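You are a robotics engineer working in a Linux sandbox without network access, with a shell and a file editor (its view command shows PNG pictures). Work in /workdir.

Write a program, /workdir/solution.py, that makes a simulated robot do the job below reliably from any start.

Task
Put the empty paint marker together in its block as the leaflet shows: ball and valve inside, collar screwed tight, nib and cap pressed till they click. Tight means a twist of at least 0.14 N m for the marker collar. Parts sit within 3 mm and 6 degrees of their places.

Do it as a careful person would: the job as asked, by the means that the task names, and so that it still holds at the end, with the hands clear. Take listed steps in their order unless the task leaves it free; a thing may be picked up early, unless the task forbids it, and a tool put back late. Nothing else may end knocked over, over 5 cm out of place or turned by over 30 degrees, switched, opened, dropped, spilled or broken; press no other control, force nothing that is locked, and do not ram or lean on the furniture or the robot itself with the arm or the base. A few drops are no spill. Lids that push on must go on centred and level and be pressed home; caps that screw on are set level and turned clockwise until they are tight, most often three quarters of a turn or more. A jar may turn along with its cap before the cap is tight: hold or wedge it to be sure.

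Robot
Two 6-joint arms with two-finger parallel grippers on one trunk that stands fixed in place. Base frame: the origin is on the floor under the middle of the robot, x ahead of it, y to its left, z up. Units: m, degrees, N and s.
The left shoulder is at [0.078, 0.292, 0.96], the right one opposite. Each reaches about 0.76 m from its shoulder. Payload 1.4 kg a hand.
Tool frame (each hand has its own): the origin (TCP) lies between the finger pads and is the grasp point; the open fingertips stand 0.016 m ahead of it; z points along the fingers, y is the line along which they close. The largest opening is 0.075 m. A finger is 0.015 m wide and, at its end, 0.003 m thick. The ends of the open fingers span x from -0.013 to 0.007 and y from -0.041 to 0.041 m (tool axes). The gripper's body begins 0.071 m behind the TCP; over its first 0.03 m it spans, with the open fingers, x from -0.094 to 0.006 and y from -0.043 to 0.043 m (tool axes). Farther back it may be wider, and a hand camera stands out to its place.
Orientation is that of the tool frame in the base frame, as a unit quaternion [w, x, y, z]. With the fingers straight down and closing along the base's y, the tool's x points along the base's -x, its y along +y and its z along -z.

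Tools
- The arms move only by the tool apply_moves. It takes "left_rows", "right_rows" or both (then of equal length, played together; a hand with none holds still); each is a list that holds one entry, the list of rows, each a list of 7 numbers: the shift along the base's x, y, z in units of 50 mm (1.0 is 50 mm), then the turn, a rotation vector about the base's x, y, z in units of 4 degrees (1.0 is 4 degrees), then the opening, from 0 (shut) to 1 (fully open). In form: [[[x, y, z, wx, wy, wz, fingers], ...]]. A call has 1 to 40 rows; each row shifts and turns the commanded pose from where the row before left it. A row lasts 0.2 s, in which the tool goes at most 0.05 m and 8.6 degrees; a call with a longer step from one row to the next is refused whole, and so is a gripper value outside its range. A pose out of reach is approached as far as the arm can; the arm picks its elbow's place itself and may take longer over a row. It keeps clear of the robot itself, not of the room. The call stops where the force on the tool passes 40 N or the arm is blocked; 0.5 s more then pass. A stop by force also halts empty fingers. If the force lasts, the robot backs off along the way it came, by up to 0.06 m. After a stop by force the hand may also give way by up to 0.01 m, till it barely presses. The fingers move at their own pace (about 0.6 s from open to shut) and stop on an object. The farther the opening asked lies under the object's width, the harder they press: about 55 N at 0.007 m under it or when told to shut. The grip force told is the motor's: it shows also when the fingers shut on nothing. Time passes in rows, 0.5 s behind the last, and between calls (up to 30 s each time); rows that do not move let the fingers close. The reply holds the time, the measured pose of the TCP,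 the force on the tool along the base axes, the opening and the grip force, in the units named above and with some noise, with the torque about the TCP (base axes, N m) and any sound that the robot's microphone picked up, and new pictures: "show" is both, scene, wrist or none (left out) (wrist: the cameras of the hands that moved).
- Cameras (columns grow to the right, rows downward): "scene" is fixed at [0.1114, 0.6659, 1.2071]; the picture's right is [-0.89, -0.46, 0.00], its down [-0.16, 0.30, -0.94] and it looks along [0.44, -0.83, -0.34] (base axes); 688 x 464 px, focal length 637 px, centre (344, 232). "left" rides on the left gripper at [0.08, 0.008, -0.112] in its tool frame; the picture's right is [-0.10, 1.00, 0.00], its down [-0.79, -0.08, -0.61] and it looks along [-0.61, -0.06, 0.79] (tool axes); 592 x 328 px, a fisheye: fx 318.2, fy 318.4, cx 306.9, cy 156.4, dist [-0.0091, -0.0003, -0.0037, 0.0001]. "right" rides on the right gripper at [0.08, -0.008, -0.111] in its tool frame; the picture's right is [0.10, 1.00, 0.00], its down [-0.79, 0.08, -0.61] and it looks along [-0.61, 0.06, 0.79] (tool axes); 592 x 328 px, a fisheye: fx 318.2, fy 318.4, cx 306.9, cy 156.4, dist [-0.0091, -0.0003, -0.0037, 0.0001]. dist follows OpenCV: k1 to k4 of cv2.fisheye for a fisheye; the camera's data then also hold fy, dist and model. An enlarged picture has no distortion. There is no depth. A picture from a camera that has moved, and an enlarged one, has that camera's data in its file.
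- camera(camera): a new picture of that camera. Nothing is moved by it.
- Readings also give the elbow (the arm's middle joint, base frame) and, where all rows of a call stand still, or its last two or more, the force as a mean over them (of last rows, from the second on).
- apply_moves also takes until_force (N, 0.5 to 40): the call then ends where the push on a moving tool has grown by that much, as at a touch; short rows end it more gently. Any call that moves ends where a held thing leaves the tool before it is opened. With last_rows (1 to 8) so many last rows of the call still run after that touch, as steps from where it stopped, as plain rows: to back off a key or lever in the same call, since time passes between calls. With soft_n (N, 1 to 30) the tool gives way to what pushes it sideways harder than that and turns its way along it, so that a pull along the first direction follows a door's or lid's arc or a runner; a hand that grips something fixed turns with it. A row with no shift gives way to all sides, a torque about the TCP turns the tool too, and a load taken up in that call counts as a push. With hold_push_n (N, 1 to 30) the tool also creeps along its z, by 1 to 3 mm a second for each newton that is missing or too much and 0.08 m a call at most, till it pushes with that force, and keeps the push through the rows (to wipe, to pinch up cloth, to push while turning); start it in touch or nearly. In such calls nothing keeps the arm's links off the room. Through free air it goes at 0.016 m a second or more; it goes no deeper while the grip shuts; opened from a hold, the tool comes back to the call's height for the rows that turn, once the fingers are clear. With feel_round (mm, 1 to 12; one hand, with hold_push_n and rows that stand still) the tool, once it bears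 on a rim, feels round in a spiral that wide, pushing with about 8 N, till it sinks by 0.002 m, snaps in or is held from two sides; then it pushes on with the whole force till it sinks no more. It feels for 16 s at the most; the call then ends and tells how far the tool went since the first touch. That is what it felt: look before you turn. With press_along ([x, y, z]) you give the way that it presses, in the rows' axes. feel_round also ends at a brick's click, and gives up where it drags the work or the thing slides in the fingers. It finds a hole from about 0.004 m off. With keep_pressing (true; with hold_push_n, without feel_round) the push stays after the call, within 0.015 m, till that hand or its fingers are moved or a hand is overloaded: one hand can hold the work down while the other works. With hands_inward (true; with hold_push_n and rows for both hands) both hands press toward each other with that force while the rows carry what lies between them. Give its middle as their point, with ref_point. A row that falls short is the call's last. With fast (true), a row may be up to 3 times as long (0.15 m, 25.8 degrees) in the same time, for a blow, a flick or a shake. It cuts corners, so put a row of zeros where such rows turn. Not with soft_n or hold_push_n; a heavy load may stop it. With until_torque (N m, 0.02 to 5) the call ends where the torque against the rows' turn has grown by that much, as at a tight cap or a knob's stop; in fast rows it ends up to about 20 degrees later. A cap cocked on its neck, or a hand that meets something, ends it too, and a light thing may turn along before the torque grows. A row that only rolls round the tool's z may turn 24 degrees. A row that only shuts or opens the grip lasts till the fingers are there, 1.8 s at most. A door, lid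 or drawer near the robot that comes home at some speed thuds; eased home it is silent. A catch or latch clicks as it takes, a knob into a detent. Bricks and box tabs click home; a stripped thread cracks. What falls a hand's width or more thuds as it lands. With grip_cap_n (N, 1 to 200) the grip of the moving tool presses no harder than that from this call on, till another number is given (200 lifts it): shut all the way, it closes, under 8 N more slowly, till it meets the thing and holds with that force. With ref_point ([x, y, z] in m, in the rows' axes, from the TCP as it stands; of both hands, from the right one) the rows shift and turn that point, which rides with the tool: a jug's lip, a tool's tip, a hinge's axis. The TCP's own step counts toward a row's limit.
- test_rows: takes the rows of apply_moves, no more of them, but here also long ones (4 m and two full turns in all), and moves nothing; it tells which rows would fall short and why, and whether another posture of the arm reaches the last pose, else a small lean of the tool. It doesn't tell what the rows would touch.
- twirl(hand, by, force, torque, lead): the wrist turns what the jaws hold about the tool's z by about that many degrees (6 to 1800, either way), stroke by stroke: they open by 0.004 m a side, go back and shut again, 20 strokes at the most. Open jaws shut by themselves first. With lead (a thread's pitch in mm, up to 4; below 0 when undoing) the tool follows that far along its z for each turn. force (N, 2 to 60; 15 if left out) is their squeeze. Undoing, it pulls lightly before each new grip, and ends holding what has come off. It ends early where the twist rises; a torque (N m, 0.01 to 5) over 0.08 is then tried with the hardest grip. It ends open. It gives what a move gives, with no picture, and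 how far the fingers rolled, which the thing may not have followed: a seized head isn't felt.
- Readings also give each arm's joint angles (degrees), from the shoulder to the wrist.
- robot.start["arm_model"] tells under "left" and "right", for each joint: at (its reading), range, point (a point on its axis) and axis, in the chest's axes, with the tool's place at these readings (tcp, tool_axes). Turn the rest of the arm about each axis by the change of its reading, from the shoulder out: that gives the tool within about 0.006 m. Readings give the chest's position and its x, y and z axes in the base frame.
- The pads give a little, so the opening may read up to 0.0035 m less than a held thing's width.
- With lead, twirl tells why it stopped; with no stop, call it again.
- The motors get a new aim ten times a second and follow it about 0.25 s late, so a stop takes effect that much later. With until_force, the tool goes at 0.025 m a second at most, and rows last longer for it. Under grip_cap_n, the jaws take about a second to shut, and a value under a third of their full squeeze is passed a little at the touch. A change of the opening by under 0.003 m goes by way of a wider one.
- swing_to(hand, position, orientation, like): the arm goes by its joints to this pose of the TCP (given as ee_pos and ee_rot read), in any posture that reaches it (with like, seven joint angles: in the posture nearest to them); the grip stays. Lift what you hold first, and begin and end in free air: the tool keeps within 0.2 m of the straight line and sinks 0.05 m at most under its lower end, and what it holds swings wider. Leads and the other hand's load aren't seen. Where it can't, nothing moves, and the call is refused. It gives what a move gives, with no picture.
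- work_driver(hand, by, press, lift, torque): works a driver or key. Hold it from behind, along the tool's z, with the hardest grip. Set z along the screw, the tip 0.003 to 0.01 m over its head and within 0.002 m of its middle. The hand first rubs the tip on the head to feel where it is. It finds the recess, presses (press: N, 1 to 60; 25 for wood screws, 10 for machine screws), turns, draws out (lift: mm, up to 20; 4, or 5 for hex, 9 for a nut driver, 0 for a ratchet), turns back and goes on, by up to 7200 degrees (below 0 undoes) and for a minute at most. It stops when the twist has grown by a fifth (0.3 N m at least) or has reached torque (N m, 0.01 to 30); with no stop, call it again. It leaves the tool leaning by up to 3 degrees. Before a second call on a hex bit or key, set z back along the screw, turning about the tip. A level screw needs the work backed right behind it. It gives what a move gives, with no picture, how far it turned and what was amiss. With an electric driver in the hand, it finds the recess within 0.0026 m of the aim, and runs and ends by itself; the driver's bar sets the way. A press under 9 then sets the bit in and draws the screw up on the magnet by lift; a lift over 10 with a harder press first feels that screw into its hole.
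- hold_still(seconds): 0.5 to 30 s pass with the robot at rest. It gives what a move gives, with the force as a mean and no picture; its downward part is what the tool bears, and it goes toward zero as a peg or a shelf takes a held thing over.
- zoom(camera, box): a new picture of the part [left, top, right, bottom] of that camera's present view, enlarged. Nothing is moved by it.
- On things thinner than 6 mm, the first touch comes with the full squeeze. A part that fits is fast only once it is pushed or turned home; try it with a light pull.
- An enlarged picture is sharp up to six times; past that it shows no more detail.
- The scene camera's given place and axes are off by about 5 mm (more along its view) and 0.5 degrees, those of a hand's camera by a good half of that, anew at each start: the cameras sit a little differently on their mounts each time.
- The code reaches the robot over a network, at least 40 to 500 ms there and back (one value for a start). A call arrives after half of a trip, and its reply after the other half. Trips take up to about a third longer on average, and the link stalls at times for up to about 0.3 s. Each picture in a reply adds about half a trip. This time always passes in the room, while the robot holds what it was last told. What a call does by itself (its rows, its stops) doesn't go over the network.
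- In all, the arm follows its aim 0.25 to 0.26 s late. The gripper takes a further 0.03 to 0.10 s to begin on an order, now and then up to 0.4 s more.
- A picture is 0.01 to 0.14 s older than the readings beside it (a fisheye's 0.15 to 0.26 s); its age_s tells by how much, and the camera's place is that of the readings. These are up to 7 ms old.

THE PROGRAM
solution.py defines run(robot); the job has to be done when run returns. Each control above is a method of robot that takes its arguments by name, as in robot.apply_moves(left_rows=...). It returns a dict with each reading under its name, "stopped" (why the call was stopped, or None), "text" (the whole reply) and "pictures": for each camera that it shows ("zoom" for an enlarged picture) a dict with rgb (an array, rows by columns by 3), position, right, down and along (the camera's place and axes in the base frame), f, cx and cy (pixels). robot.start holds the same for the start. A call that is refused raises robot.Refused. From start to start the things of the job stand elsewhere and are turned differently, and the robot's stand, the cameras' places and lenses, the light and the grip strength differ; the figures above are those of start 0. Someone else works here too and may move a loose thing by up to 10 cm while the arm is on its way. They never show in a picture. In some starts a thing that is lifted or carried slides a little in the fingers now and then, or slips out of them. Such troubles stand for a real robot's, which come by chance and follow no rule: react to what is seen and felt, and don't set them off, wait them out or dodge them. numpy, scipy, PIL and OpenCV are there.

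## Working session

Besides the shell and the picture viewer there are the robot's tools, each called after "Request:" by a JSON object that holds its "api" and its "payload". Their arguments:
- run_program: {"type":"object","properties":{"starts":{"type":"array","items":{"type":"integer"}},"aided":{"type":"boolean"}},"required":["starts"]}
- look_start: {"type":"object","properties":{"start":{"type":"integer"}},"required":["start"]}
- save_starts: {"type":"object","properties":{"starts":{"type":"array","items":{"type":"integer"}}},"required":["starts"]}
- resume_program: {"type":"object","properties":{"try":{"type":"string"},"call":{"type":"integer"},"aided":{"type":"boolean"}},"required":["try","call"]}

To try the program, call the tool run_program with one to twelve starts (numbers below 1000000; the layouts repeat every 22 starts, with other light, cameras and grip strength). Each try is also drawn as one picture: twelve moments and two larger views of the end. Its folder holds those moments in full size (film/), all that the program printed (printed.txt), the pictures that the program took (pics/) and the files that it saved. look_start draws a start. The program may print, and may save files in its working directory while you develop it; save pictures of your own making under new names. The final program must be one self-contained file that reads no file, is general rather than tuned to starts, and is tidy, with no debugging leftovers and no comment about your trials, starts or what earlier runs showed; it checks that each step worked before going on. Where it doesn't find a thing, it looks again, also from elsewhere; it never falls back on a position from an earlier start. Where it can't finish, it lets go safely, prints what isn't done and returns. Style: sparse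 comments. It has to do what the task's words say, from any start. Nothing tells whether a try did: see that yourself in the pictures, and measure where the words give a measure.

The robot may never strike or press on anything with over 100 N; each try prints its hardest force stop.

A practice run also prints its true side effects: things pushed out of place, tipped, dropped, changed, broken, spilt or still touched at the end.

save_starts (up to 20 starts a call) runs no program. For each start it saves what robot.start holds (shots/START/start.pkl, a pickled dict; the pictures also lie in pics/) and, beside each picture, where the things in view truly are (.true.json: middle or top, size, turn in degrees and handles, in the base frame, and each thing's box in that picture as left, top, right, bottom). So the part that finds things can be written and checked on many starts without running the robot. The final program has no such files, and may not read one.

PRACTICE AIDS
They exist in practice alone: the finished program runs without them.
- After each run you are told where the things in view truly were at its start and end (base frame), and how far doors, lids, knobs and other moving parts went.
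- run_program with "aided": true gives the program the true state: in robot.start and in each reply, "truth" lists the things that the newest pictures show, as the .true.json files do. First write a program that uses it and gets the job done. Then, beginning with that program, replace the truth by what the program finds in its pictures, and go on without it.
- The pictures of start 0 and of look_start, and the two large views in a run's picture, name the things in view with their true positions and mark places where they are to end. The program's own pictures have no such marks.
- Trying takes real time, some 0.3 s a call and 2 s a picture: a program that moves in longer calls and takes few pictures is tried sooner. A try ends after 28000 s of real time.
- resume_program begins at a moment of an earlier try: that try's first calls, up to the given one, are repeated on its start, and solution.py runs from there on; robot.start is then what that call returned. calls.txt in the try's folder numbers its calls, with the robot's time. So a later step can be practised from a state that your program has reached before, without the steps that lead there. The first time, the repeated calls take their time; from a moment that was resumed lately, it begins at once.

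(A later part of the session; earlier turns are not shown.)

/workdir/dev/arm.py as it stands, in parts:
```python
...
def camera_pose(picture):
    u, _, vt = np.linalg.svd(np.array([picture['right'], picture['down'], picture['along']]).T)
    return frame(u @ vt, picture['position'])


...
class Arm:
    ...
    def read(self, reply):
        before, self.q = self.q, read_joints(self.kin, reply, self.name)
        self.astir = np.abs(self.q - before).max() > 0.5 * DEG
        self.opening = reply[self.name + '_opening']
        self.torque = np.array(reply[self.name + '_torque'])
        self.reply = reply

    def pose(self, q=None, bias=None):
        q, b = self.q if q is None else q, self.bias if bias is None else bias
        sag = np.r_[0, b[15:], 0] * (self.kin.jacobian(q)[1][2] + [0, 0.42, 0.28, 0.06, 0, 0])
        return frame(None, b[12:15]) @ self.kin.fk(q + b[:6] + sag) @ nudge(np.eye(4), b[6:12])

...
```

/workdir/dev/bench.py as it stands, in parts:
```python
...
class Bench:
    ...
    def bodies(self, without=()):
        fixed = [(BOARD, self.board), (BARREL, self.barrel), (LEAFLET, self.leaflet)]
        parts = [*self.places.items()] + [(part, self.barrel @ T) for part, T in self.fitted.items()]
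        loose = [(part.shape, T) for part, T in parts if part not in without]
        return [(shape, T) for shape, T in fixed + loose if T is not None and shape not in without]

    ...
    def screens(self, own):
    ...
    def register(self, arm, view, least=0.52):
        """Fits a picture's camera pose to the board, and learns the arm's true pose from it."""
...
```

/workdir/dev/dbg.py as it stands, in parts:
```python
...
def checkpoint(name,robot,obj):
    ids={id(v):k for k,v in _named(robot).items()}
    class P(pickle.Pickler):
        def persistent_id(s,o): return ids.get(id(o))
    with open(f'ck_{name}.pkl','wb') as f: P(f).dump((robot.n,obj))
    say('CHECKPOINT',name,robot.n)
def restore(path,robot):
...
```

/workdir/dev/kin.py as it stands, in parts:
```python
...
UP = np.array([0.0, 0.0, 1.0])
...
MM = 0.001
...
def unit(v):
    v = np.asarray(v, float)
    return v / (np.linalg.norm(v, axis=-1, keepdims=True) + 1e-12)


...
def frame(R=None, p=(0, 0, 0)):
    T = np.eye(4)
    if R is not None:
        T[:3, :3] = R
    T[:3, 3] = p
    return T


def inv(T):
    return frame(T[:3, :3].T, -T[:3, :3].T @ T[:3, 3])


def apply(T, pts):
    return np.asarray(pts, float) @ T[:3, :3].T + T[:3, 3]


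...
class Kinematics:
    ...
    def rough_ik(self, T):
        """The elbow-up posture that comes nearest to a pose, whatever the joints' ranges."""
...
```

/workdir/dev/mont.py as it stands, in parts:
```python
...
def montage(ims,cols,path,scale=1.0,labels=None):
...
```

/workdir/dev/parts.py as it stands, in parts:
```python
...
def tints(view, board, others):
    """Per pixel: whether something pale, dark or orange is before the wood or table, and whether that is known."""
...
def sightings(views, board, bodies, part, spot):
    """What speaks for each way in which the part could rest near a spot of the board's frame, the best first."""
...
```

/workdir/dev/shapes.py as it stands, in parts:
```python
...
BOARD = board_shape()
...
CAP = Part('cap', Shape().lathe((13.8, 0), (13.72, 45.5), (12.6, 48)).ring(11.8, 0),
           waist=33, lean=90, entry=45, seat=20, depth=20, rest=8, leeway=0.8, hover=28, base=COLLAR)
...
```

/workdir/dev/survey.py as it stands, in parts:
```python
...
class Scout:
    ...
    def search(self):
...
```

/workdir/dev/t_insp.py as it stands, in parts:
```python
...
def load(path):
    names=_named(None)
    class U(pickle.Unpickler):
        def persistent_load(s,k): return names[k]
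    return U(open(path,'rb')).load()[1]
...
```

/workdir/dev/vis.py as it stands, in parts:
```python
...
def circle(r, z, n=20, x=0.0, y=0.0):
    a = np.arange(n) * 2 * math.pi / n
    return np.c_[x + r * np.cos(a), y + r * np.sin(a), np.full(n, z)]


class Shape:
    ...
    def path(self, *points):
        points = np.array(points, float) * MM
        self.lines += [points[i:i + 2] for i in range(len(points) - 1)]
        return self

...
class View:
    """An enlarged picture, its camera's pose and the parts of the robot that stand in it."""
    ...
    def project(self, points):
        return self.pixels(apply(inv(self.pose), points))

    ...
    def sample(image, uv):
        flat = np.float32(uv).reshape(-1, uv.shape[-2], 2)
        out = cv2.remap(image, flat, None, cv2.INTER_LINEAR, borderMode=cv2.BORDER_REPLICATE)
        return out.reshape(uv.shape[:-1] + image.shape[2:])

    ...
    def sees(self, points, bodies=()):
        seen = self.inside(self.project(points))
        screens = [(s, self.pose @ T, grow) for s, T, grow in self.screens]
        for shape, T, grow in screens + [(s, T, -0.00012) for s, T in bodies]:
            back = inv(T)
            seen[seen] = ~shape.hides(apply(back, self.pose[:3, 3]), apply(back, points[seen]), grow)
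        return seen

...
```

```bash
cd /workdir && cat dev/bench.py; sed -n 1,140p dev/vis.py
```

```text
# ---------------------------------------------------------------- the bench: looking and moving about

HOME = np.array([-8, 5, 80, 70, 90, 0]) * DEG
BERTH = np.array([0.02, 0.058, 0.035])  # from things, from the surfaces, from the other arm
UNSEEN_FLOOR = 0.905


def tool_axes(azimuth, tilt):
    """Fingers down, then raised by tilt toward the azimuth, the camera underneath."""
    return rot(azimuth * UP) @ rot([0, math.pi - tilt, 0])


def spacing(a, b):
    """The least distance between two sets of spheres, told up to 0.04 m."""
    for _ in range(2):
        low, high = (b[:, :3] - b[:, 3:]).min(0), (b[:, :3] + b[:, 3:]).max(0)
        a, b = b, a[np.maximum(low - a[:, :3], a[:, :3] - high).max(1) - a[:, 3] < 0.04]
        if not len(b):
            return 0.04
    return min(0.04, (cdist(a[:, :3], b[:, :3]) - a[:, 3:] - b[:, 3]).min())


class Bench:
    def __init__(self, robot):
        self.robot = robot
        self.lenses = robot.start['pictures']
        self.arms = left, right = Arm(robot, 'left'), Arm(robot, 'right')
        left.mate, right.mate = right, left
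        self.scene = camera_pose(robot.start['pictures']['scene'])
        self.scene_doubt, self.scene_known = np.eye(6) * 1e-4, False
        self.table = self.board = self.barrel = self.leaflet = None
        self.places, self.fitted = {}, {}

    def base(self, part):
        return self.barrel @ self.fitted[part.base] if part.base else self.barrel

    def bodies(self, without=()):
        fixed = [(BOARD, self.board), (BARREL, self.barrel), (LEAFLET, self.leaflet)]
        parts = [*self.places.items()] + [(part, self.barrel @ T) for part, T in self.fitted.items()]
        loose = [(part.shape, T) for part, T in parts if part not in without]
        return [(shape, T) for shape, T in fixed + loose if T is not None and shape not in without]

    def obstacles(self, arm, without=(), partner=True):
        """A function that tells how far an arm's spheres stay from things, from the surfaces and from the other arm."""
        solids = []
        for shape, T in self.bodies(without) + [(STAND, np.eye(4))]:
            berth = {STAND: 0.012, LEAFLET: 0.002}.get(shape, 0.0)
            for k, (points, planes) in enumerate(zip(shape.pieces, shape.planes)):
                points, normals = apply(T, points), planes[:, :3] @ T[:3, :3].T
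                slab = int(shape is BOARD and k == 0)
                margin = np.array([0.0015, 0.0015, 0]) * slab
                offsets = planes[:, 3] - normals @ T[:3, 3] - np.abs(planes[:, :3]) @ margin
                solids.append((points.min(0) - margin, points.max(0) + margin, normals.T, offsets, berth, slab))
        low, high = (np.array([s[i] for s in solids]) for i in (0, 1))
        mate = arm.mate
        theirs = mate.spheres(mate.q, mate.opening, mate.load)
        floor = UNSEEN_FLOOR if self.leaflet is None else self.table

        def clearance(spheres):
            p, r = spheres[:, :3], spheres[:, 3]
            least = np.array([0.04, min(0.06, (p[:, 2] - r).min() - floor), 0.1])
            boxes = np.maximum(low - p[:, None], p[:, None] - high).max(-1) - r[:, None]
            for (_, _, normals, offsets, berth, k), box in zip(solids, boxes.T):
                near = box < least[k] + berth
                if near.any():
                    inner = (p[near] @ normals + offsets).max(1) - r[near]
                    least[k] = min(least[k], np.maximum(inner, box[near]).min() - berth)
            if partner:
                least[2] = spacing(spheres, theirs)
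            return least
        return clearance

    def route(self, arm, goal, opening):
        """Joint waypoints of a way to a posture that keeps its distance from everything, or None."""
        clearance = self.obstacles(arm)
        ends = [(q, clearance(arm.spheres(q, opening, arm.load))) for q in (arm.q, goal)]
        slack = min(0.0, arm.slack(arm.q), arm.slack(goal)) - 1e-6

        def clear(q):
            need = np.min([BERTH] + [room + 0.03 * np.abs(q - end).max() for end, room in ends], 0)
            need -= 0.1 * np.abs(need) + 0.001
            return arm.slack(q) > slack and (clearance(arm.spheres(q, opening, arm.load)) > need).all()

        def stretch(a, b):
            steps = np.linspace(a, b, int(np.abs(a - b).max() / (2.5 * DEG)) + 2)
            n = sum(1 for _ in itertools.takewhile(clear, steps[1:]))
            return steps[n], n == len(steps) - 1

        def hints():
            yield from (goal, arm.q)
            for lift, back in ((0.04, 0), (0, 0.05), (0.08, 0.03), (0.03, 0.1), (0.15, 0.05)):
                for q, _ in ends:
                    T = arm.pose(q)
                    yield arm.reach(shifted(T, lift * UP - back * T[:3, 2]), 4 * DEG)
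            rng = np.random.default_rng(1)
            for _ in range(120):
                between = rng.dirichlet([0.5] * 3) @ [arm.q, goal, HOME]
                yield between + rng.normal(size=6) * [12, 12, 18, 20, 20, 20] * DEG
                for tree in trees:
                    yield tree[rng.integers(len(tree))][-1] + rng.normal(size=6) * rng.integers(2, size=6) * 25 * DEG

        trees = [[arm.q]], [[goal]]
        for i, q in enumerate(hints()):
            if q is None:
                continue
            for tree in (trees[i % 2], trees[1 - i % 2]):
                branch = min(tree, key=lambda way: np.abs(way[-1] - q).sum())
                q, joined = stretch(branch[-1], q)
                tree.append(branch + [q])
            if joined:
                way, short = trees[0][-1] + trees[1][-1][-2::-1], []
                while len(way) > 1:
                    way = way[next(k for k in range(len(way) - 1, 0, -1) if k == 1 or stretch(way[0], way[k])[1]):]
                    short.append(way[0])
                return short
        return None

    def travel(self, arm, goal, opening=None):
        opening = arm.opening if opening is None or arm.load else opening
        way = self.route(arm, goal, max(opening, arm.opening))
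        if way is None:
            arm.shunned.append(goal)
            raise Trouble(f'no clear way for the {arm.name} arm')
        if not arm.load:
            arm.jaw = opening
        path = []
        for a, b in zip([arm.q] + way, way):
            span = max(np.abs(b - a).max() / (5 * DEG), math.dist(arm.pose(a)[:3, 3], arm.pose(b)[:3, 3]) / 0.022)
            if span > 0.01:
                path += [a + (b - a) * (1 - math.cos(t)) / 2 for t in np.linspace(0, math.pi, int(span) + 3)[1:]]
        if path:
            arm.follow(path)
        if math.dist(arm.pose()[:3, 3], arm.pose(goal)[:3, 3]) > 0.018:
            trace('note', 'ASTRAY', gap(arm.pose(), arm.pose(goal)) * 1000)
            arm.resync()

    def go(self, arm, T, opening=None):
        if arm.reach(T, 0.0) is None:
            raise Trouble(f'the {arm.name} arm cannot reach its goal')
        self.travel(arm, arm.joints(T), opening)

    def park(self, *arms):
        away = [arm for arm in arms if np.abs(arm.q - HOME).max() > 3 * DEG]
        if len(away) > 1 and not self.route(away[0], HOME, away[0].opening):
            away.reverse()
        for arm in away:
            self.travel(arm, HOME)

    @staticmethod
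    def hidden(eye, target, bodies):
        """The share of a point's surroundings that these bodies hide from an eye."""
        spots = target + np.vstack([np.eye(3), -np.eye(3)[:2]]) * 0.012
        return np.any([shape.hides(apply(inv(T), eye), apply(inv(T), spots), -0.001)
                       for shape, T in [*bodies, (STAND, np.eye(4))]], 0).mean()

    def vantages(self, arm, target, distance, pitch, azimuth, bodies):
        """Postures from which a hand's camera sees a point past its fingertips and the bodies, the best first."""
        radial = bearing(target - arm.kin.point[0])
        wanted = radial if azimuth is None else azimuth
        options = []
        pitches, aim = (np.arange(15, 86, 10) * DEG, 21 * DEG) if pitch else ([0.0], 14 * DEG)
        distances = distance + np.array([0, 0.04, 0.09])
        for turn, p, d in itertools.product(np.arange(-120, 121, 15) * DEG, pitches, distances):
            R = tool_axes(radial + turn, p - aim)
            T = frame(R, target - R @ (arm.mount[:3, 3] + d * np.array([-math.sin(aim), 0, math.cos(aim)])))
            q = arm.reach(T, 5 * DEG)
            if q is not None:
                cost = (wrap(radial + turn - wanted) / 0.7) ** 2 + ((p - pitch) / 0.35) ** 2 + (d - distance) / 0.06
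                options.append((cost, len(options), q, T))
        clearance = self.obstacles(arm)
        scored = [(cost + 8 * self.hidden(apply(T, arm.mount[:3, 3]), target, bodies), i, q)
                  for cost, i, q, T in sorted(options)[:100] if (clearance(arm.spheres(q, 0.0)) > BERTH).all()]
        return [q for _, _, q in sorted(scored)]

    def go_look(self, arm, target, distance, pitch, azimuth=None, bodies=()):
        for q in self.vantages(arm, target, distance, pitch, azimuth, bodies)[:4]:
            if self.route(arm, q, arm.opening):
                self.travel(arm, q, 0.0)
                return True
        return False

    def screens(self, own):
        out = [(STAND, np.eye(4), 0.01)]
        for arm in self.arms:
            out.append((hand_shape(round(arm.opening / MM)), arm.pose(), 0.0012 if arm is own else 0.002))
            if arm is not own:
                links = arm.spheres(arm.q, 0.0)
                shape = Shape()
                for ends in ((0, 3), (3, 8), (8, 9), (-1, -1), (-2, -7)):
                    shape.solid(np.vstack([links[i, :3] + links[i, 3] * BEADS for i in ends]) / MM)
                out.append((shape, np.eye(4), 0.0))
        return out

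    def picture(self, arm, target=None, size=0.05, side=0):
        """An enlarged picture round a point or of one side, by a hand's camera or (arm None) the scene camera."""
        for each in self.arms:
            each.calm()
        name, C = (arm.name, arm.pose() @ arm.mount) if arm else ('scene', self.scene)
        lens = self.lenses[name]
        limit = np.array(lens['rgb'].shape[1::-1], float)
        middle, half = limit / 2 * (1 + side), limit[1] / 2
        if target is not None:
            local = apply(inv(C), target)
            off = math.hypot(*local[:2]) + 1e-9
            spread = math.atan2(off, local[2]) / off if arm else 1 / local[2]
            middle = np.array([lens['cx'], lens['cy']]) + lens['f'] * spread * local[:2]
            half = np.clip(lens['f'] * math.atan(size / np.linalg.norm(local)), limit[0] / 14, half)
        middle = np.clip(middle, half, limit - half)
        reply = self.robot.zoom(camera=name, box=[float(b) for b in (*(middle - half), *(middle + half))])
        self.arms[0].heard += str(reply.get('heard', ''))
        return View(reply['pictures']['zoom'], C, self.screens(arm))

    def overview(self, arm):
        if arm:
            return self.picture(arm)
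        return View(self.robot.camera(camera='scene')['pictures']['scene'], self.scene, self.screens(None))

    def register(self, arm, view, least=0.52):
        """Fits a picture's camera pose to the board, and learns the arm's true pose from it."""
        if not (arm or self.scene_known):
            return False
        C, H, S = arm.camera_model() if arm else (self.scene, None, self.scene_doubt)
        view.pose = C
        ray = C[:3, :3] @ unit(np.r_[view.size / 2 - view.centre, view.f])
        lever = np.c_[np.eye(3), np.cross(np.eye(3), ray * (C[2, 3] - self.table) / max(-ray[2], 0.4)).T]
        spread = math.sqrt(np.linalg.eigvalsh(lever @ S @ lever.T)[-1]) + 0.0004
        fits = []
        for wide in (3, 6, 10):
            fits.append(fit_edges([(view, BOARD, lambda x: C @ inv(nudge(C, x)) @ self.board)], S, wide * spread,
                                  self.bodies(), 2 + (wide * spread > 0.005)))
            if fits[-1].support[0] > 0.75 or fits[-1].counts[0] < 60:
                break
        fit = max(fits, key=mean_support)
        trace('registered', arm, view, fit)
        if mean_support(fit) < least:
            return False
        view.pose = nudge(C, fit.x)
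        if arm:
            arm.correct(H, S, fit.x, fit.info)
        else:
            self.scene = view.pose
            self.scene_doubt = np.linalg.inv(np.linalg.inv(S) + fit.info) + np.eye(6) * 1e-8
        return True

    def anchor(self, arm, view, least=0.79):
        """Registers a picture whose pose is only roughly known. Unless it fits well, all stays as it was."""
        heights = self.board[2, 3] + np.arange(-0.03, 0.031, 0.015)
        seen, support = locate_board(view, heights, bearing(self.board[:3, 0]))
        if support < 0.6 or math.dist(seen[:3, 3], self.board[:3, 3]) > (0.12 if arm else 0.06):
            return False
        true = self.board @ inv(seen) @ view.pose
        if arm:
            before, arm.doubt = (arm.bias, arm.doubt), np.diag(arm.BIAS ** 2)
            for _ in range(2):
                C, H, S = arm.camera_model()
                arm.correct(H, S, gap(C, true), np.zeros((6, 6)))
        else:
            before, self.scene, self.scene_doubt, self.scene_known = self.scene, true, np.eye(6) * 1e-4, True
        if self.register(arm, view, least):
            return True
        if arm:
            arm.bias, arm.doubt = before
        else:
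            self.scene, self.scene_known = before, False
        return False

    def look(self, arm, target=None, size=0.05):
        view = self.picture(arm, target, size)
        view.known = self.register(arm, view)
        return view

    def set_board(self, seen):
        self.board = level(*seen[:3, 3], bearing(seen[:3, 0]))
        self.barrel, self.table = self.board.copy(), seen[2, 3] - 0.018

    def find_fingers(self, arm):
        """Finds where the camera sits on the hand, from the fingers at three openings."""
        shots = []
        for opening in (75, 30, 10):
            arm.grip(opening * MM)
            view = self.picture(arm, apply(arm.pose(), (-0.01, 0, 0)), 0.06)
            view.pose, view.screens = arm.mount, []
            shots.append((view, finger_edges(opening)))
        for start in [np.zeros(3), *BEADS * 0.006]:
            T = frame(None, start)
            for reach in (0.012, 0.004, 0.001):
                terms = [(*shot, functools.partial(nudge, T)) for shot in shots]
                fit = fit_edges(terms, [0.005] * 3 + [0.002] * 3, reach)
                T = nudge(T, fit.x)
            if mean_support(fit) > 0.68:
                arm.mount = inv(T) @ arm.mount
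                return True
        return False


# ---------------------------------------------------------------- shapes and pictures

def half_spaces(points):
    planes = ConvexHull(points).equations
    return planes[np.unique(planes.round(5), axis=0, return_index=True)[1]]


def circle(r, z, n=20, x=0.0, y=0.0):
    a = np.arange(n) * 2 * math.pi / n
    return np.c_[x + r * np.cos(a), y + r * np.sin(a), np.full(n, z)]


class Shape:
    """Convex pieces plus the edges that they show in a picture. Built in mm, kept in m."""

    def __init__(self):
        self.pieces, self.planes, self.lines, self.rings, self.flanks = [], [], [], [], []
        self.radius = None

    def solid(self, points, creases=False):
        points = np.asarray(points, float) * MM
        planes = half_spaces(points)
        self.pieces.append(points)
        self.planes.append(planes)
        if creases:
            on = np.abs(points @ planes[:, :3].T + planes[:, 3]) < 2e-5
            for i, j in itertools.combinations(range(len(points)), 2):
                if (on[i] & on[j]).sum() >= 2:
                    self.lines.append(points[[i, j]])
        return self

    def box(self, low, high):
        return self.solid(list(itertools.product(*zip(low, high))))

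    def path(self, *points):
        points = np.array(points, float) * MM
        self.lines += [points[i:i + 2] for i in range(len(points) - 1)]
        return self

    def oblong(self, x, y, z, dx, dy):
        signs = (1, 1), (1, -1), (-1, -1), (-1, 1), (1, 1)
        return self.path(*[(x + i * dx / 2, y + j * dy / 2, z) for i, j in signs])

    def ring(self, r, z, x=0.0, y=0.0):
        self.rings.append(np.array([r, z, x, y]) * MM)
        return self

    def lathe(self, *profile, rings=(0, -1)):
        self.solid(np.vstack([circle(r, z) for r, z in profile]))
        self.flanks += [np.array(a + b) * MM for a, b in zip(profile, profile[1:])]
        for i in rings:
            self.ring(*profile[i])
        return self

    def sphere(self, r):
        self.radius = r * MM
        latitudes = np.linspace(-1.4, 1.4, 7)
        return self.solid(np.vstack([circle(r * math.cos(a), r + r * math.sin(a), 10) for a in latitudes]))

    def points(self):
        return np.vstack(self.pieces)

    def lowest(self, T):
        return apply(T, self.points)[:, 2].min()

    def contour(self, eye, step):
        """Points on the edges as seen from eye, their tangents and the number of the edge of each."""
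        lines, runs = list(self.lines), []
        far = math.hypot(eye[0], eye[1])
        for r0, z0, r1, z1 in self.flanks:
            c = (r0 + (r1 - r0) * (eye[2] - z0) / (z1 - z0)) / (far + 1e-9)
            if abs(c) < 1:
                for a in (bearing(eye) + math.acos(c), bearing(eye) - math.acos(c)):
                    lines.append(np.array([[r * math.cos(a), r * math.sin(a), z] for r, z in ((r0, z0), (r1, z1))]))
        for a, b in lines:
            length = math.dist(a, b)
            n = min(int(length / step + 0.4), 60)
            runs.append((a + (b - a) * ((np.arange(n) + 0.5) / max(n, 1))[:, None], np.tile((b - a) / length, (n, 1))))
        for r, z, x, y in self.rings:
            c = circle(1.0, 0.0, int(np.clip(2 * math.pi * r / step, 8, 90)))
            runs.append((c * r + [x, y, z], c[:, [1, 0, 2]] * [-1, 1, 0]))
        if self.radius:
            ray = eye - self.radius * UP
            k = self.radius / np.linalg.norm(ray)
            ray = unit(ray)
            side = unit(np.cross(ray, [0.6, 0.8, -0.1]))
            c = circle(1.0, 0.0, int(np.clip(2 * math.pi * self.radius / step, 12, 60)))
            c = c @ [side, np.cross(ray, side), ray]
            runs.append((self.radius * (UP + k * ray + math.sqrt(1 - k * k) * c), np.cross(ray, c)))
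        ids = np.concatenate([np.full(len(p), i) for i, (p, _) in enumerate(runs)])
        return np.vstack([p for p, _ in runs]), np.vstack([t for _, t in runs]), ids

    def hides(self, eye, points, grow):
        hidden = np.zeros(len(points), bool)
        for planes in self.planes:
            start = planes[:, :3] @ eye + planes[:, 3] - grow
            rate = (points - eye) @ planes[:, :3].T
            t = -start / np.where(np.abs(rate) < 1e-12, 1e-12, rate)
            enter = np.where(rate < 0, t, 0.0).max(1, initial=0.0)
            hidden |= enter < np.where(rate >= 0, t, 1.0).min(1, initial=1.0)
        return hidden


class View:
    """An enlarged picture, its camera's pose and the parts of the robot that stand in it."""

    def __init__(self, picture, pose, screens=()):
        self.rgb = picture['rgb']
        self.f, self.centre = picture['f'], np.array([picture['cx'], picture['cy']]) - 0.5
        self.size = np.array(self.rgb.shape[1::-1])
        self.soft = cv2.GaussianBlur(self.rgb.astype(np.float32), (0, 0), 0.8)
        self.pose, self.known, self.tints = pose, False, None
        self.screens = [(shape, inv(pose) @ T, grow) for shape, T, grow in screens]

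    def pixels(self, local):
        return local[..., :2] / np.maximum(local[..., 2:], 0.01) * self.f + self.centre

    def project(self, points):
        return self.pixels(apply(inv(self.pose), points))

    def scale(self, point):
        return self.f / max(apply(inv(self.pose), point)[2], 0.03)

    def inside(self, uv, margin=3):
        return ((uv > margin) & (uv < self.size - 1 - margin)).all(-1)

    @staticmethod
    def sample(image, uv):
        flat = np.float32(uv).reshape(-1, uv.shape[-2], 2)
        out = cv2.remap(image, flat, None, cv2.INTER_LINEAR, borderMode=cv2.BORDER_REPLICATE)
        return out.reshape(uv.shape[:-1] + image.shape[2:])

    def mask(self, bodies):
        """1 in the pixels that the bodies cover."""
        mask = np.zeros(self.size[::-1], np.float32)
        for shape, T in bodies:
            for points in shape.pieces:
```

```bash
cd /workdir && ls runs/072_start586645/pics | tail -90 | grep png | tr '\n' ' '; sed -n '506,535p;610,650p' runs/072_start586645/calls.txt | cut -c1-110; cat dev/show.py
```

```text
599_zoom.png 600_zoom.png 601_zoom.png 607_zoom.png 608_zoom.png 609_zoom.png 610_zoom.png 611_zoom.png 616_zoom.png 617_zoom.png 618_zoom.png 619_zoom.png 620_zoom.png 627_zoom.png 628_zoom.png 629_zoom.png 630_zoom.png 631_zoom.png 638_zoom.png 639_zoom.png 640_zoom.png 641_zoom.png 642_zoom.png 648_zoom.png 649_zoom.png 650_zoom.png 651_zoom.png 652_zoom.png 658_zoom.png 666_zoom.png 667_zoom.png 668_zoom.png 671_zoom.png 672_zoom.png 673_zoom.png 676_zoom.png 677_zoom.png 681_zoom.png 682_zoom.png 685_zoom.png 686_zoom.png 689_zoom.png 690_zoom.png 693_zoom.png 694_zoom.png 506 974.5 s zoom
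507 981.2 s apply_moves
508 982.4 s apply_moves
509 982.8 s zoom
510 983.4 s zoom
511 984.1 s zoom
512 989.0 s apply_moves
513 990.1 s apply_moves
514 990.5 s zoom
515 991.1 s zoom
516 997.8 s apply_moves
517 998.9 s apply_moves
518 999.3 s zoom
519 999.9 s zoom
520 1003.7 s apply_moves
521 1004.8 s apply_moves
522 1005.2 s zoom
523 1005.9 s zoom
524 1012.8 s apply_moves
525 1013.9 s apply_moves
526 1014.3 s zoom
527 1015.0 s zoom
528 1018.0 s apply_moves
529 1019.2 s apply_moves
530 1019.5 s zoom
531 1020.2 s zoom
532 1023.1 s apply_moves
533 1024.4 s apply_moves
534 1025.8 s apply_moves
535 1027.2 s apply_moves
610 1146.2 s apply_moves
611 1147.4 s apply_moves
612 1147.8 s zoom
613 1148.5 s zoom
614 1149.2 s zoom
615 1154.3 s apply_moves
616 1155.4 s apply_moves
617 1155.8 s zoom
618 1156.5 s zoom
619 1157.1 s zoom
620 1163.2 s apply_moves
621 1164.4 s apply_moves
622 1164.8 s zoom
623 1165.4 s zoom
624 1171.2 s apply_moves
625 1172.3 s apply_moves
626 1172.7 s zoom
627 1173.3 s zoom
628 1177.4 s apply_moves
629 1178.5 s apply_moves
630 1179.0 s zoom
631 1179.7 s zoom
632 1186.8 s apply_moves
633 1187.9 s apply_moves
634 1188.3 s zoom
635 1189.0 s zoom
636 1192.2 s apply_moves
637 1193.3 s apply_moves
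638 1193.7 s zoom
639 1194.3 s zoom
640 1197.3 s apply_moves
641 1198.5 s swing_to
642 1199.7 s swing_to
643 1201.3 s apply_moves
644 1202.6 s swing_to
645 1203.8 s swing_to
646 1205.0 s apply_moves
647 1206.3 s apply_moves
648 1207.7 s apply_moves
649 1209.0 s swing_to
650 1210.2 s swing_to
import sys,glob,cv2,numpy as np
sys.path.insert(0,'dev'); from mont import montage
d=glob.glob('runs/'+sys.argv[1]+'*')[0] if not sys.argv[1].count('_') else 'runs/'+sys.argv[1]
P=sorted(glob.glob(d+'/pics/*.png')); ims=[];lab=[]
import json
for k in sys.argv[3:]:
    if k[0]=='f':
        f=glob.glob(d+'/f%03d_*.jpg'%int(k[1:]))[0]; im=cv2.imread(f)[...,::-1]
        for i in range(0,im.shape[1],592): ims.append(im[:,i:i+592]); lab.append(f.split('/')[-1])
    elif k[0]=='m':
        f=sorted(glob.glob(d+'/film/*'))[int(k[1:])]; ims.append(cv2.imread(f)[...,::-1]); lab.append(f.split('/')[-1])
    else:
        f=P[int(k)]; im=cv2.imread(f)[...,::-1]; im=(255*(im/255.)**.7).astype(np.uint8)
        if json.load(open(f[:-3]+'json'))['down'][2]>0: im=im[::-1,::-1]
        ims.append(im); lab.append(f.split('/')[-1])
S=int(sys.argv[2]); ims=[cv2.resize(np.ascontiguousarray(i),None,fx=S/max(i.shape),fy=S/max(i.shape),interpolation=cv2.INTER_AREA) for i in ims]
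montage(ims,min(len(ims),1600//S),'dev/m1.png',1,lab)
```

```bash
cd /workdir && rm -f dev/m1.png; ls runs/072_start586645/pics/*.png | wc -l; python dev/show.py 072_start586645 390 -62 -60 -58 -56 -54 -9 -7 -5 -3 -1 f37
```

```text
241
```

View /workdir/dev/m1.png

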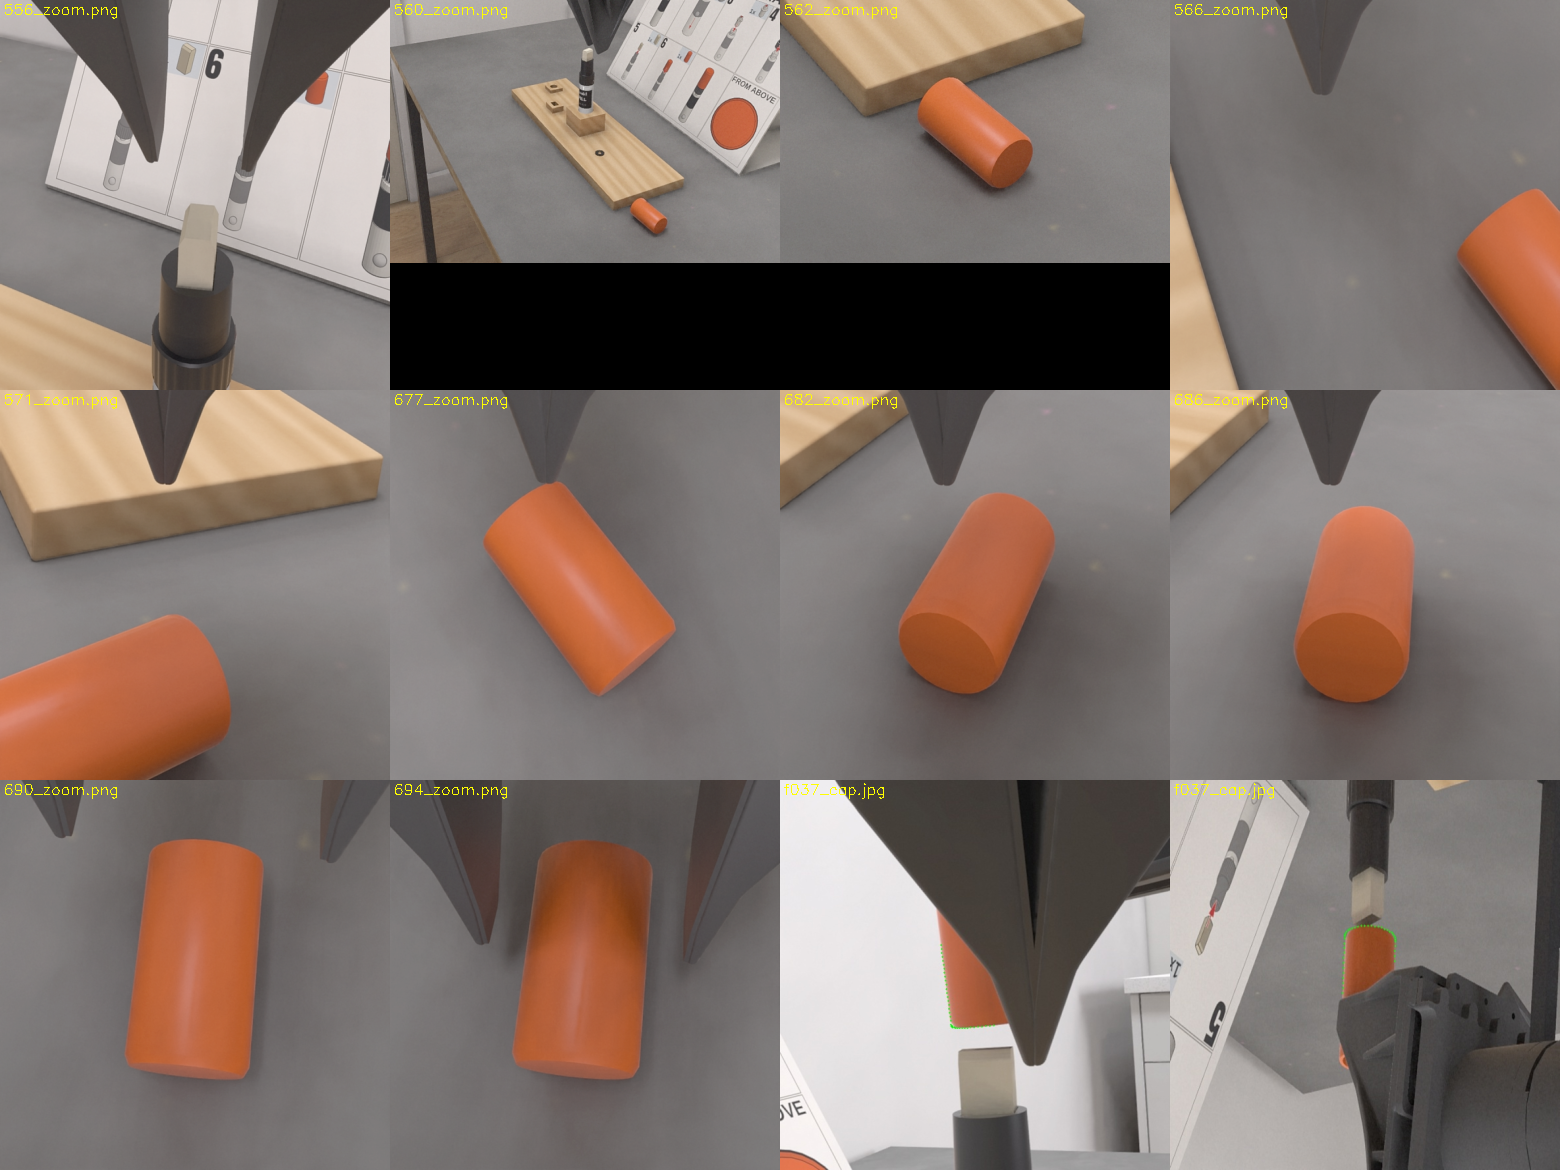

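```bash
cd /workdir && cat > dev/t40.py <<'E'
import glob,re,cv2,json,numpy as np,sys,pickle
sys.path.insert(0,'dev'); from mont import montage
out=[]
for d in sorted(glob.glob('runs/0[567]*_start*')):
    try: L=open(d+'/log.txt').read()
    except: continue
    if '#### cap' not in L: continue
    tail=L[L.index('#### cap'):]
    m=re.search(r'inspect cap (\d) (.*)',tail); c=re.search(r'CHECKPOINT 4ins1 (\d+)',tail)
    if not m or m[1]!='3' or not c or 'detected' in tail[:m.start()]: continue
    calls=[l.split() for l in open(d+'/calls.txt') if l[0].isdigit()]
    z=[int(l[0]) for l in calls if l[3] in('zoom','camera')]
    P=sorted(glob.glob(d+'/pics/*.png'),key=lambda p:int(p.split('/')[-1].split('_')[0]))
    P=P[len(P)-len(z):]
    if len(P)!=len(z): continue
    k=[i for i,n in enumerate(z) if n>int(c[1])]
    hand=[i for i in k if json.load(open(P[i][:-3]+'json'))['position'][1]<.6][:6]
    out.append((d,[P[i] for i in hand],m[2]))
print(len(out)); pickle.dump(out,open('/tmp/caps.pkl','wb'))
ims=[];lab=[]
for d,ps,s in out[-40:]:
    im=cv2.imread(ps[5])[::-1,::-1,::-1]; im=(255*(im/255.)**.7).astype(np.uint8); ims.append(cv2.resize(im,(200,200),interpolation=cv2.INTER_AREA)); lab.append(d[5:])
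montage(ims,8,'dev/m1.png',1,lab)
E
rm -f dev/m1.png; python dev/t40.py
```

```text
35
```

View /workdir/dev/m1.png

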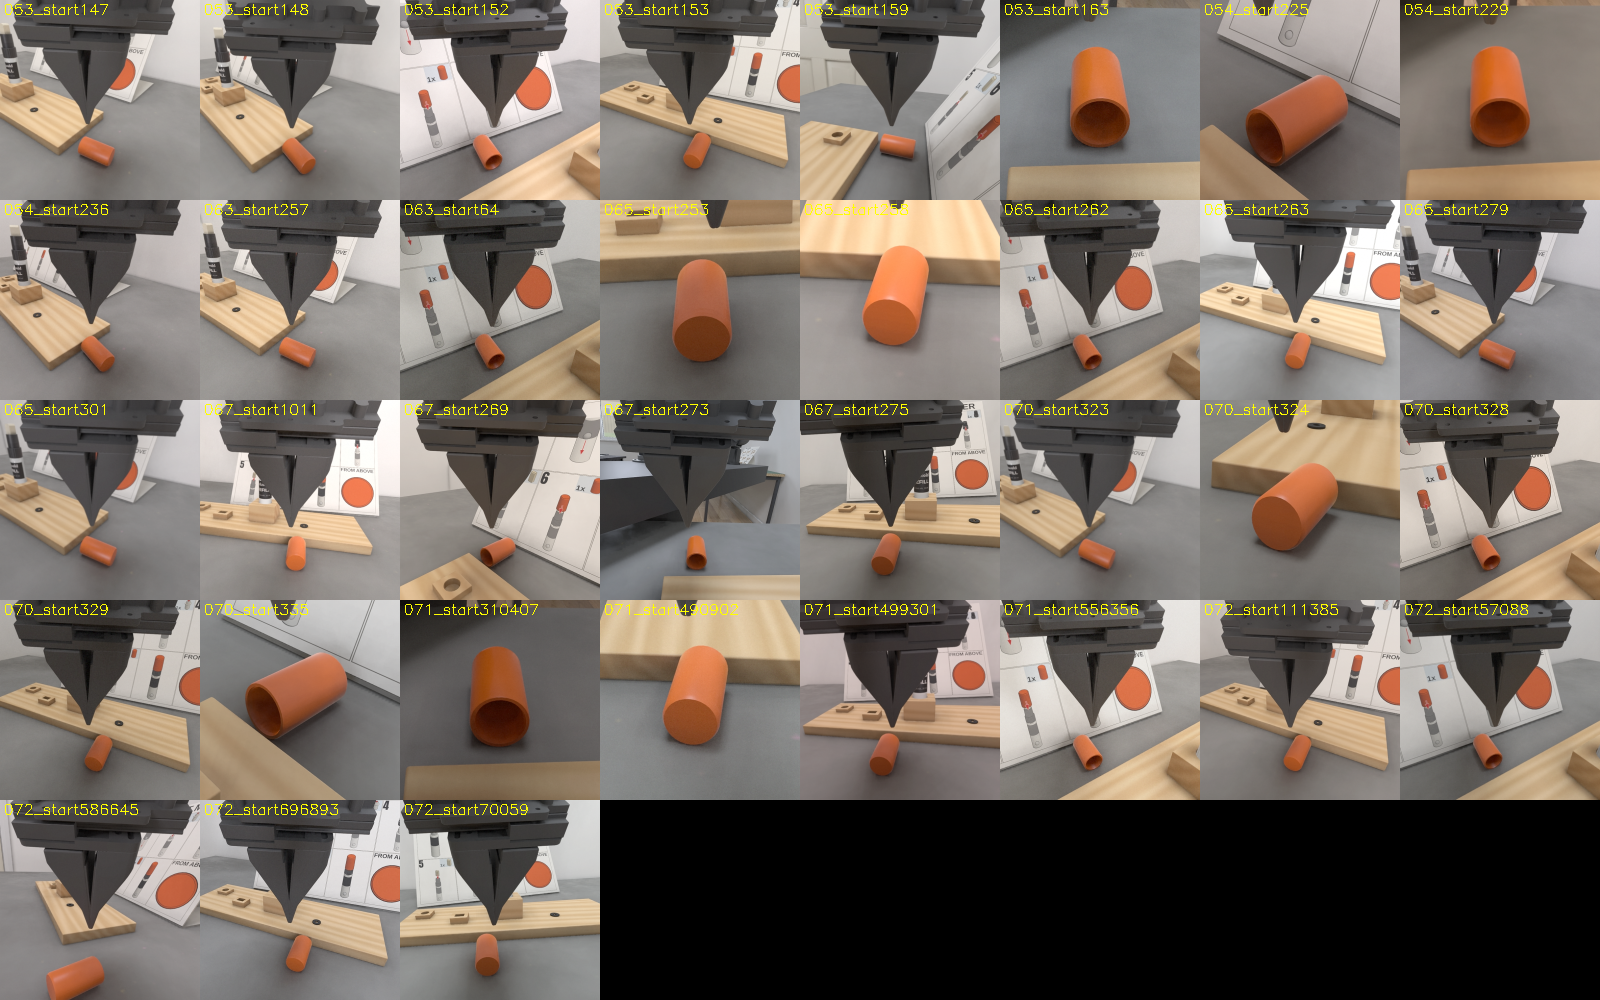

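```bash
cd /workdir && sed -n 140,223p dev/vis.py | grep -n "def \|\"\"\"" ; cat > dev/t41.py <<'E'
exec(open('/workdir/dev/t5.py').read())
import json,re,multiprocessing as mp
dv.trace=lambda k,*a: 0
def one(a):
  d,ck=a
  try:
    L=open(d+'/log.txt').read(); c=re.search(r'CHECKPOINT %s (\d+)'%ck,L); tail=L[c.start():]; m=re.search(r'inspect cap (\d) (.*)',tail)
    if 'detected' in tail[:m.start()]: return
    J=restore(d+'/ck_%s.pkl'%ck,None); b=J.bench
  except Exception as e: return
  calls=[l.split() for l in open(d+'/calls.txt') if l[0].isdigit()]
  z=[int(l[0]) for l in calls if l[3] in('zoom','camera')]
  P=sorted(glob.glob(d+'/pics/*.png'),key=lambda p:int(p.split('/')[-1].split('_')[0])); P=P[len(P)-len(z):]
  if len(P)!=len(z) or CAP not in b.places: return
  js=[(P[i],json.load(open(P[i][:-3]+'json'))) for i,n in enumerate(z) if n>int(c[1])]
  js=[(p,j) for p,j in js if math.dist(j['position'],b.lenses['scene']['position'])>.02]
  if ck!='4ins1': js=js[2:]
  js=js[:2*int(m[1])]
  T=b.places[CAP]; arm=min(b.arms,key=lambda a: math.dist(a.kin.point[0],T[:3,3])); s=1 if arm.name=='left' else -1
  M0=frame(np.array([[-0.10*s,1,0],[-.79,-.08*s,-.61],[-.61,-.06*s,.79]]).T,[.08,.008*s,-.1115]); u,_,vt=np.linalg.svd(M0[:3,:3]); M0[:3,:3]=u@vt
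  views=[]
  for i,(p,j) in enumerate(js):
    j['rgb']=cv2.imread(p)[...,::-1].copy()
    arm.q=arm.kin.rough_ik(camera_pose(j)@inv(M0)); arm.opening=0
    v=View(j,arm.pose()@arm.mount,b.screens(arm)); k=b.register(arm,v,.52 if i%2 else .6)
    if i%2:
      v.tints=tints(v,b.board,b.bodies([BOARD,*b.places])); views.append(v)
      found=sightings(views,b.board,b.bodies([CAP]),CAP,apply(inv(b.board),apply(T,CAP.middle)))
      if i==3 and found and len(js)==6: T=found[0].pose
  for v in views: v.tints=v.soft=None
  path='/tmp/w/cap_%s_%s'%(d.split('/')[-1],ck)
  class R: n=0
  checkpoint(path.split('/')[-1],R,(b,views,T,[tuple(f) for f in found])) 
  return path
dv.say=lambda *a:0
jobs=[(d,'4ins1') for d in sorted(glob.glob('/workdir/runs/0[567]*_start*'))]+[('/workdir/runs/072_start586645','4ins2')]
with mp.Pool(os.cpu_count()) as p: print(sum(map(bool,p.map(one,jobs,1))))
E
nproc; time OMP_NUM_THREADS=1 OPENBLAS_NUM_THREADS=1 python dev/t41.py 2>&1 | tail -5
```

```text
11:    def sees(self, points, bodies=()):
19:    def outline(self, shape, T, others=(), step=7.0):
20:        """Visible edge points of a body (in its own frame), their pixels, normals and edge numbers."""
28:    def steps(self, uv, normals, reach):
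29:        """Offsets and strengths of the clearest colour steps across each edge point."""
48:def fit_edges(terms, prior, reach, others=(), rounds=2, step=7.0):
49:    """Finds the parameters x that lay the edges on the pictures.
53:    """
2
                     ~~~~~~~~~~~~~~~~~~~~~^^^^^
    cls(buf, protocol).dump(obj)
    ~~~~~~~~~~~~~~~~~~~~~~~^^^^^
_pickle.PicklingError: Can't pickle <function one at 0x7fbc92b60cc0>: attribute lookup one on dv failed
real	0m0.533s
user	0m0.437s
sys	0m0.074s
```

```bash
cd /workdir && sed -i 's/^with mp.Pool.*/print(sum(map(bool,map(one,jobs[int(sys.argv[1])::2]))))/' dev/t41.py && export OMP_NUM_THREADS=1 OPENBLAS_NUM_THREADS=1 && time (python dev/t41.py 0 2>&1 | tail -5 & python dev/t41.py 1 2>&1 | tail -5; wait)
```

```text
44
45
real	1m30.568s
user	2m43.093s
sys	0m2.148s
```

```bash
cd /workdir && cat > dev/t42.py <<'E'
exec(open('/workdir/dev/t5.py').read())
dv.trace=lambda k,*a: 0
disc=np.vstack([circle(r,0,16) for r in (3,6,8,10)])*MM
for f in sorted(glob.glob('/tmp/w/ck_cap_*.pkl')):
  b,views,T,found=restore(f,None)
  if len(views)<3 and hash(f)%4: continue
  for v in views: v.soft=cv2.GaussianBlur(v.rgb.astype(np.float32),(0,0),0.8)
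  line=f[14:-10].ljust(16)
  for score,sup,_,T in found[:2]:
    s=f' | {score:.2f} {sup:.2f} {T[2,2]:5.2f}:'
    for v in views:
      for end,side in ((0,-1),(CAP.length,1)):
        pts=apply(T,disc+end*UP); facing=side*unit(v.pose[:3,3]-pts[0])@T[:3,2]
        if facing>.3 and v.sees(pts,b.bodies([CAP])).all():
          t=np.log(v.sample(v.soft,v.project(pts))[:,0]+12)
          s+=f" {'MC'[side>0]}{facing:.1f}={t.std():.3f}"
    line+=s.ljust(54)
  print(line)
E
python dev/t42.py
```

```text
053_start147     | 1.76 0.77 -0.00: M0.8=0.166                         | 1.57 0.63  0.02: C0.8=0.185                        
053_start148     | 1.79 0.87 -0.01: C0.5=0.064 C0.8=0.065              | 1.54 0.54  0.06: M0.4=0.059 M0.7=0.065             
053_start149     | 1.74 0.79  1.00: C0.8=0.034 C0.6=0.027              | 1.35 0.50 -1.00: M0.8=0.034 M0.6=0.025             
053_start150     | 1.75 0.80  1.00: C0.8=0.044 C0.6=0.011              | 1.32 0.48 -1.00: M0.8=0.043 M0.6=0.011             
053_start151     | 1.76 0.81  1.00: C0.9=0.053 C0.6=0.010              | 1.39 0.54 -1.00: M0.9=0.051 M0.6=0.009             
053_start152     | 1.79 0.78 -0.00: M0.6=0.243 M0.8=0.117              | 1.63 0.72  0.02: C0.6=0.269 C0.8=0.143             
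053_start153     | 1.78 0.87 -0.01: C0.6=0.046 C0.8=0.041              | 1.56 0.54  0.06: M0.6=0.042 M0.7=0.040             
053_start159     | 1.75 0.77 -0.00: M0.3=0.199 M0.6=0.116              | 1.62 0.70  0.03: C0.4=0.195 C0.6=0.120             
053_start163     | 1.77 0.76 -0.00: M0.6=0.154 M0.8=0.163              | 1.63 0.71  0.06: C0.6=0.160 C0.8=0.171             
054_start224     | 1.71 0.76  1.00: C0.9=0.013 C0.6=0.010              | 1.33 0.48 -1.00: M0.9=0.013 M0.6=0.010             
054_start225     | 1.77 0.78 -0.00: M0.3=0.171 M0.5=0.117              | 1.61 0.69  0.03: C0.4=0.169 C0.6=0.123             
054_start227     | 1.75 0.80  1.00: C0.9=0.039 C0.6=0.006              | 1.35 0.50 -1.00: M0.9=0.039 M0.6=0.006             
054_start229     | 1.76 0.75  0.00: M0.6=0.139 M0.8=0.162              | 1.61 0.69  0.05: C0.6=0.138 C0.8=0.167             
054_start236     | 1.79 0.87 -0.01: C0.5=0.070 C0.8=0.068              | 1.48 0.48  0.06: M0.4=0.064 M0.8=0.070             
063_start257     | 1.77 0.79 -0.00: M0.8=0.159                         | 1.57 0.63  0.01: C0.8=0.187                        
063_start51      | 1.76 0.80  1.00: C0.8=0.019 C0.6=0.015              | 1.34 0.49 -1.00: M0.8=0.019 M0.6=0.014             
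063_start64      | 1.79 0.78 -0.00: M0.6=0.224 M0.8=0.119              | 1.63 0.72  0.02: C0.6=0.248 C0.8=0.140             
065_start253     | 1.79 0.87 -0.01: C0.6=0.038 C0.8=0.039              | 1.67 0.65  0.08: M0.6=0.035 M0.7=0.038             
065_start256     | 1.73 0.82  1.00: C0.9=0.014 C0.6=0.025              | 1.34 0.52 -1.00: M0.9=0.016 M0.6=0.025             
065_start258     | 1.80 0.88 -0.01: C0.5=0.064 C0.8=0.063              | 1.58 0.58  0.05: M0.4=0.060 M0.7=0.062             
065_start262     | 1.78 0.77 -0.00: M0.6=0.229 M0.8=0.125              | 1.60 0.69  0.02: C0.6=0.247 C0.8=0.140             
065_start263     | 1.77 0.86 -0.00: C0.6=0.043 C0.9=0.039              | 1.57 0.54  0.06: M0.6=0.040 M0.8=0.040             
065_start279     | 1.77 0.78 -0.00: M0.8=0.172                         | 1.57 0.63  0.02: C0.8=0.180                        
065_start301     | 1.75 0.77 -0.00: M0.8=0.140                         | 1.54 0.61  0.01: C0.8=0.146                        
067_start1011    | 1.78 0.87 -0.01: C0.6=0.038 C0.8=0.040              | 1.70 0.68  0.06: M0.6=0.037 M0.7=0.041             
067_start269     | 1.79 0.81 -0.00: M0.3=0.194 M0.5=0.131              | 1.78 0.86  0.04: C0.4=0.184 C0.6=0.131             
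067_start273     | 1.84 0.83 -0.00: M0.5=0.193 M0.8=0.188              | 1.79 0.87  0.03: C0.5=0.198 C0.8=0.191             
067_start275     | 1.85 0.94 -0.01: C0.6=0.041 C0.7=0.040              | 1.73 0.71  0.07: M0.6=0.040 M0.7=0.040             
070_start321     | 1.80 0.85  1.00: C0.6=0.022                         | 1.38 0.53 -1.00: M0.7=0.021                        
070_start323     | 1.75 0.76 -0.00: M0.8=0.158                         | 1.53 0.59  0.00: C0.8=0.166                        
070_start324     | 1.80 0.87 -0.01: C0.5=0.063 C0.8=0.064              | 1.55 0.55  0.05: M0.4=0.058 M0.8=0.065             
070_start328     | 1.80 0.79 -0.00: M0.6=0.216 M0.8=0.126              | 1.60 0.69  0.01: C0.6=0.234 C0.8=0.142             
070_start329     | 1.78 0.87 -0.01: C0.6=0.046 C0.8=0.042              | 1.57 0.54  0.02: M0.6=0.043 M0.8=0.040             
070_start333     | 1.76 0.82  1.00: C0.9=0.033 C0.9=0.067              | 1.39 0.55 -1.00: M0.9=0.033 M0.9=0.063             
070_start335     | 1.77 0.79 -0.00: M0.3=0.192 M0.5=0.125              | 1.60 0.67  0.02: C0.3=0.183 C0.5=0.123             
071_start297925  | 1.77 0.82  1.00: C0.9=0.046 C0.6=0.016              | 1.35 0.50 -1.00: M0.9=0.044 M0.6=0.015             
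071_start310407  | 1.77 0.76  0.00: M0.6=0.153 M0.8=0.159              | 1.60 0.68  0.01: C0.6=0.159 C0.8=0.170             
071_start413368  | 1.74 0.80  1.00: C0.9=0.044 C0.8=0.012              | 1.36 0.51 -1.00: M0.9=0.042 M0.8=0.011             
071_start490902  | 1.81 0.88 -0.01: C0.5=0.063 C0.8=0.064              | 1.58 0.57  0.05: M0.4=0.062 M0.7=0.064             
071_start499301  | 1.84 0.92 -0.01: C0.6=0.038 C0.7=0.040              | 1.71 0.69  0.07: M0.6=0.036 M0.7=0.038             
071_start556356  | 1.79 0.78 -0.00: M0.6=0.242 M0.8=0.138              | 1.64 0.73  0.02: C0.6=0.262 C0.8=0.152             
072_start111385  | 1.78 0.87 -0.01: C0.6=0.042 C0.8=0.038              | 1.58 0.56  0.08: M0.5=0.038 M0.7=0.036             
072_start57088   | 1.78 0.77 -0.00: M0.6=0.252 M0.8=0.122              | 1.63 0.71  0.02: C0.6=0.280 C0.8=0.149             
072_start586645  | 1.79 0.87 -0.01:                                    | 1.54 0.55  0.06:                                   
072_start586645  | 1.79 0.87 -0.01: C0.6=0.059 C0.8=0.059              | 1.64 0.62  0.09: M0.5=0.051 M0.7=0.055             
072_start696893  | 1.78 0.88 -0.01: C0.6=0.044 C0.9=0.042              | 1.55 0.53  0.06: M0.6=0.041 M0.8=0.042             
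072_start70059   | 1.77 0.85 -0.01: C0.8=0.041 C0.7=0.044              | 1.66 0.63  0.06: M0.7=0.040 M0.7=0.043             
```

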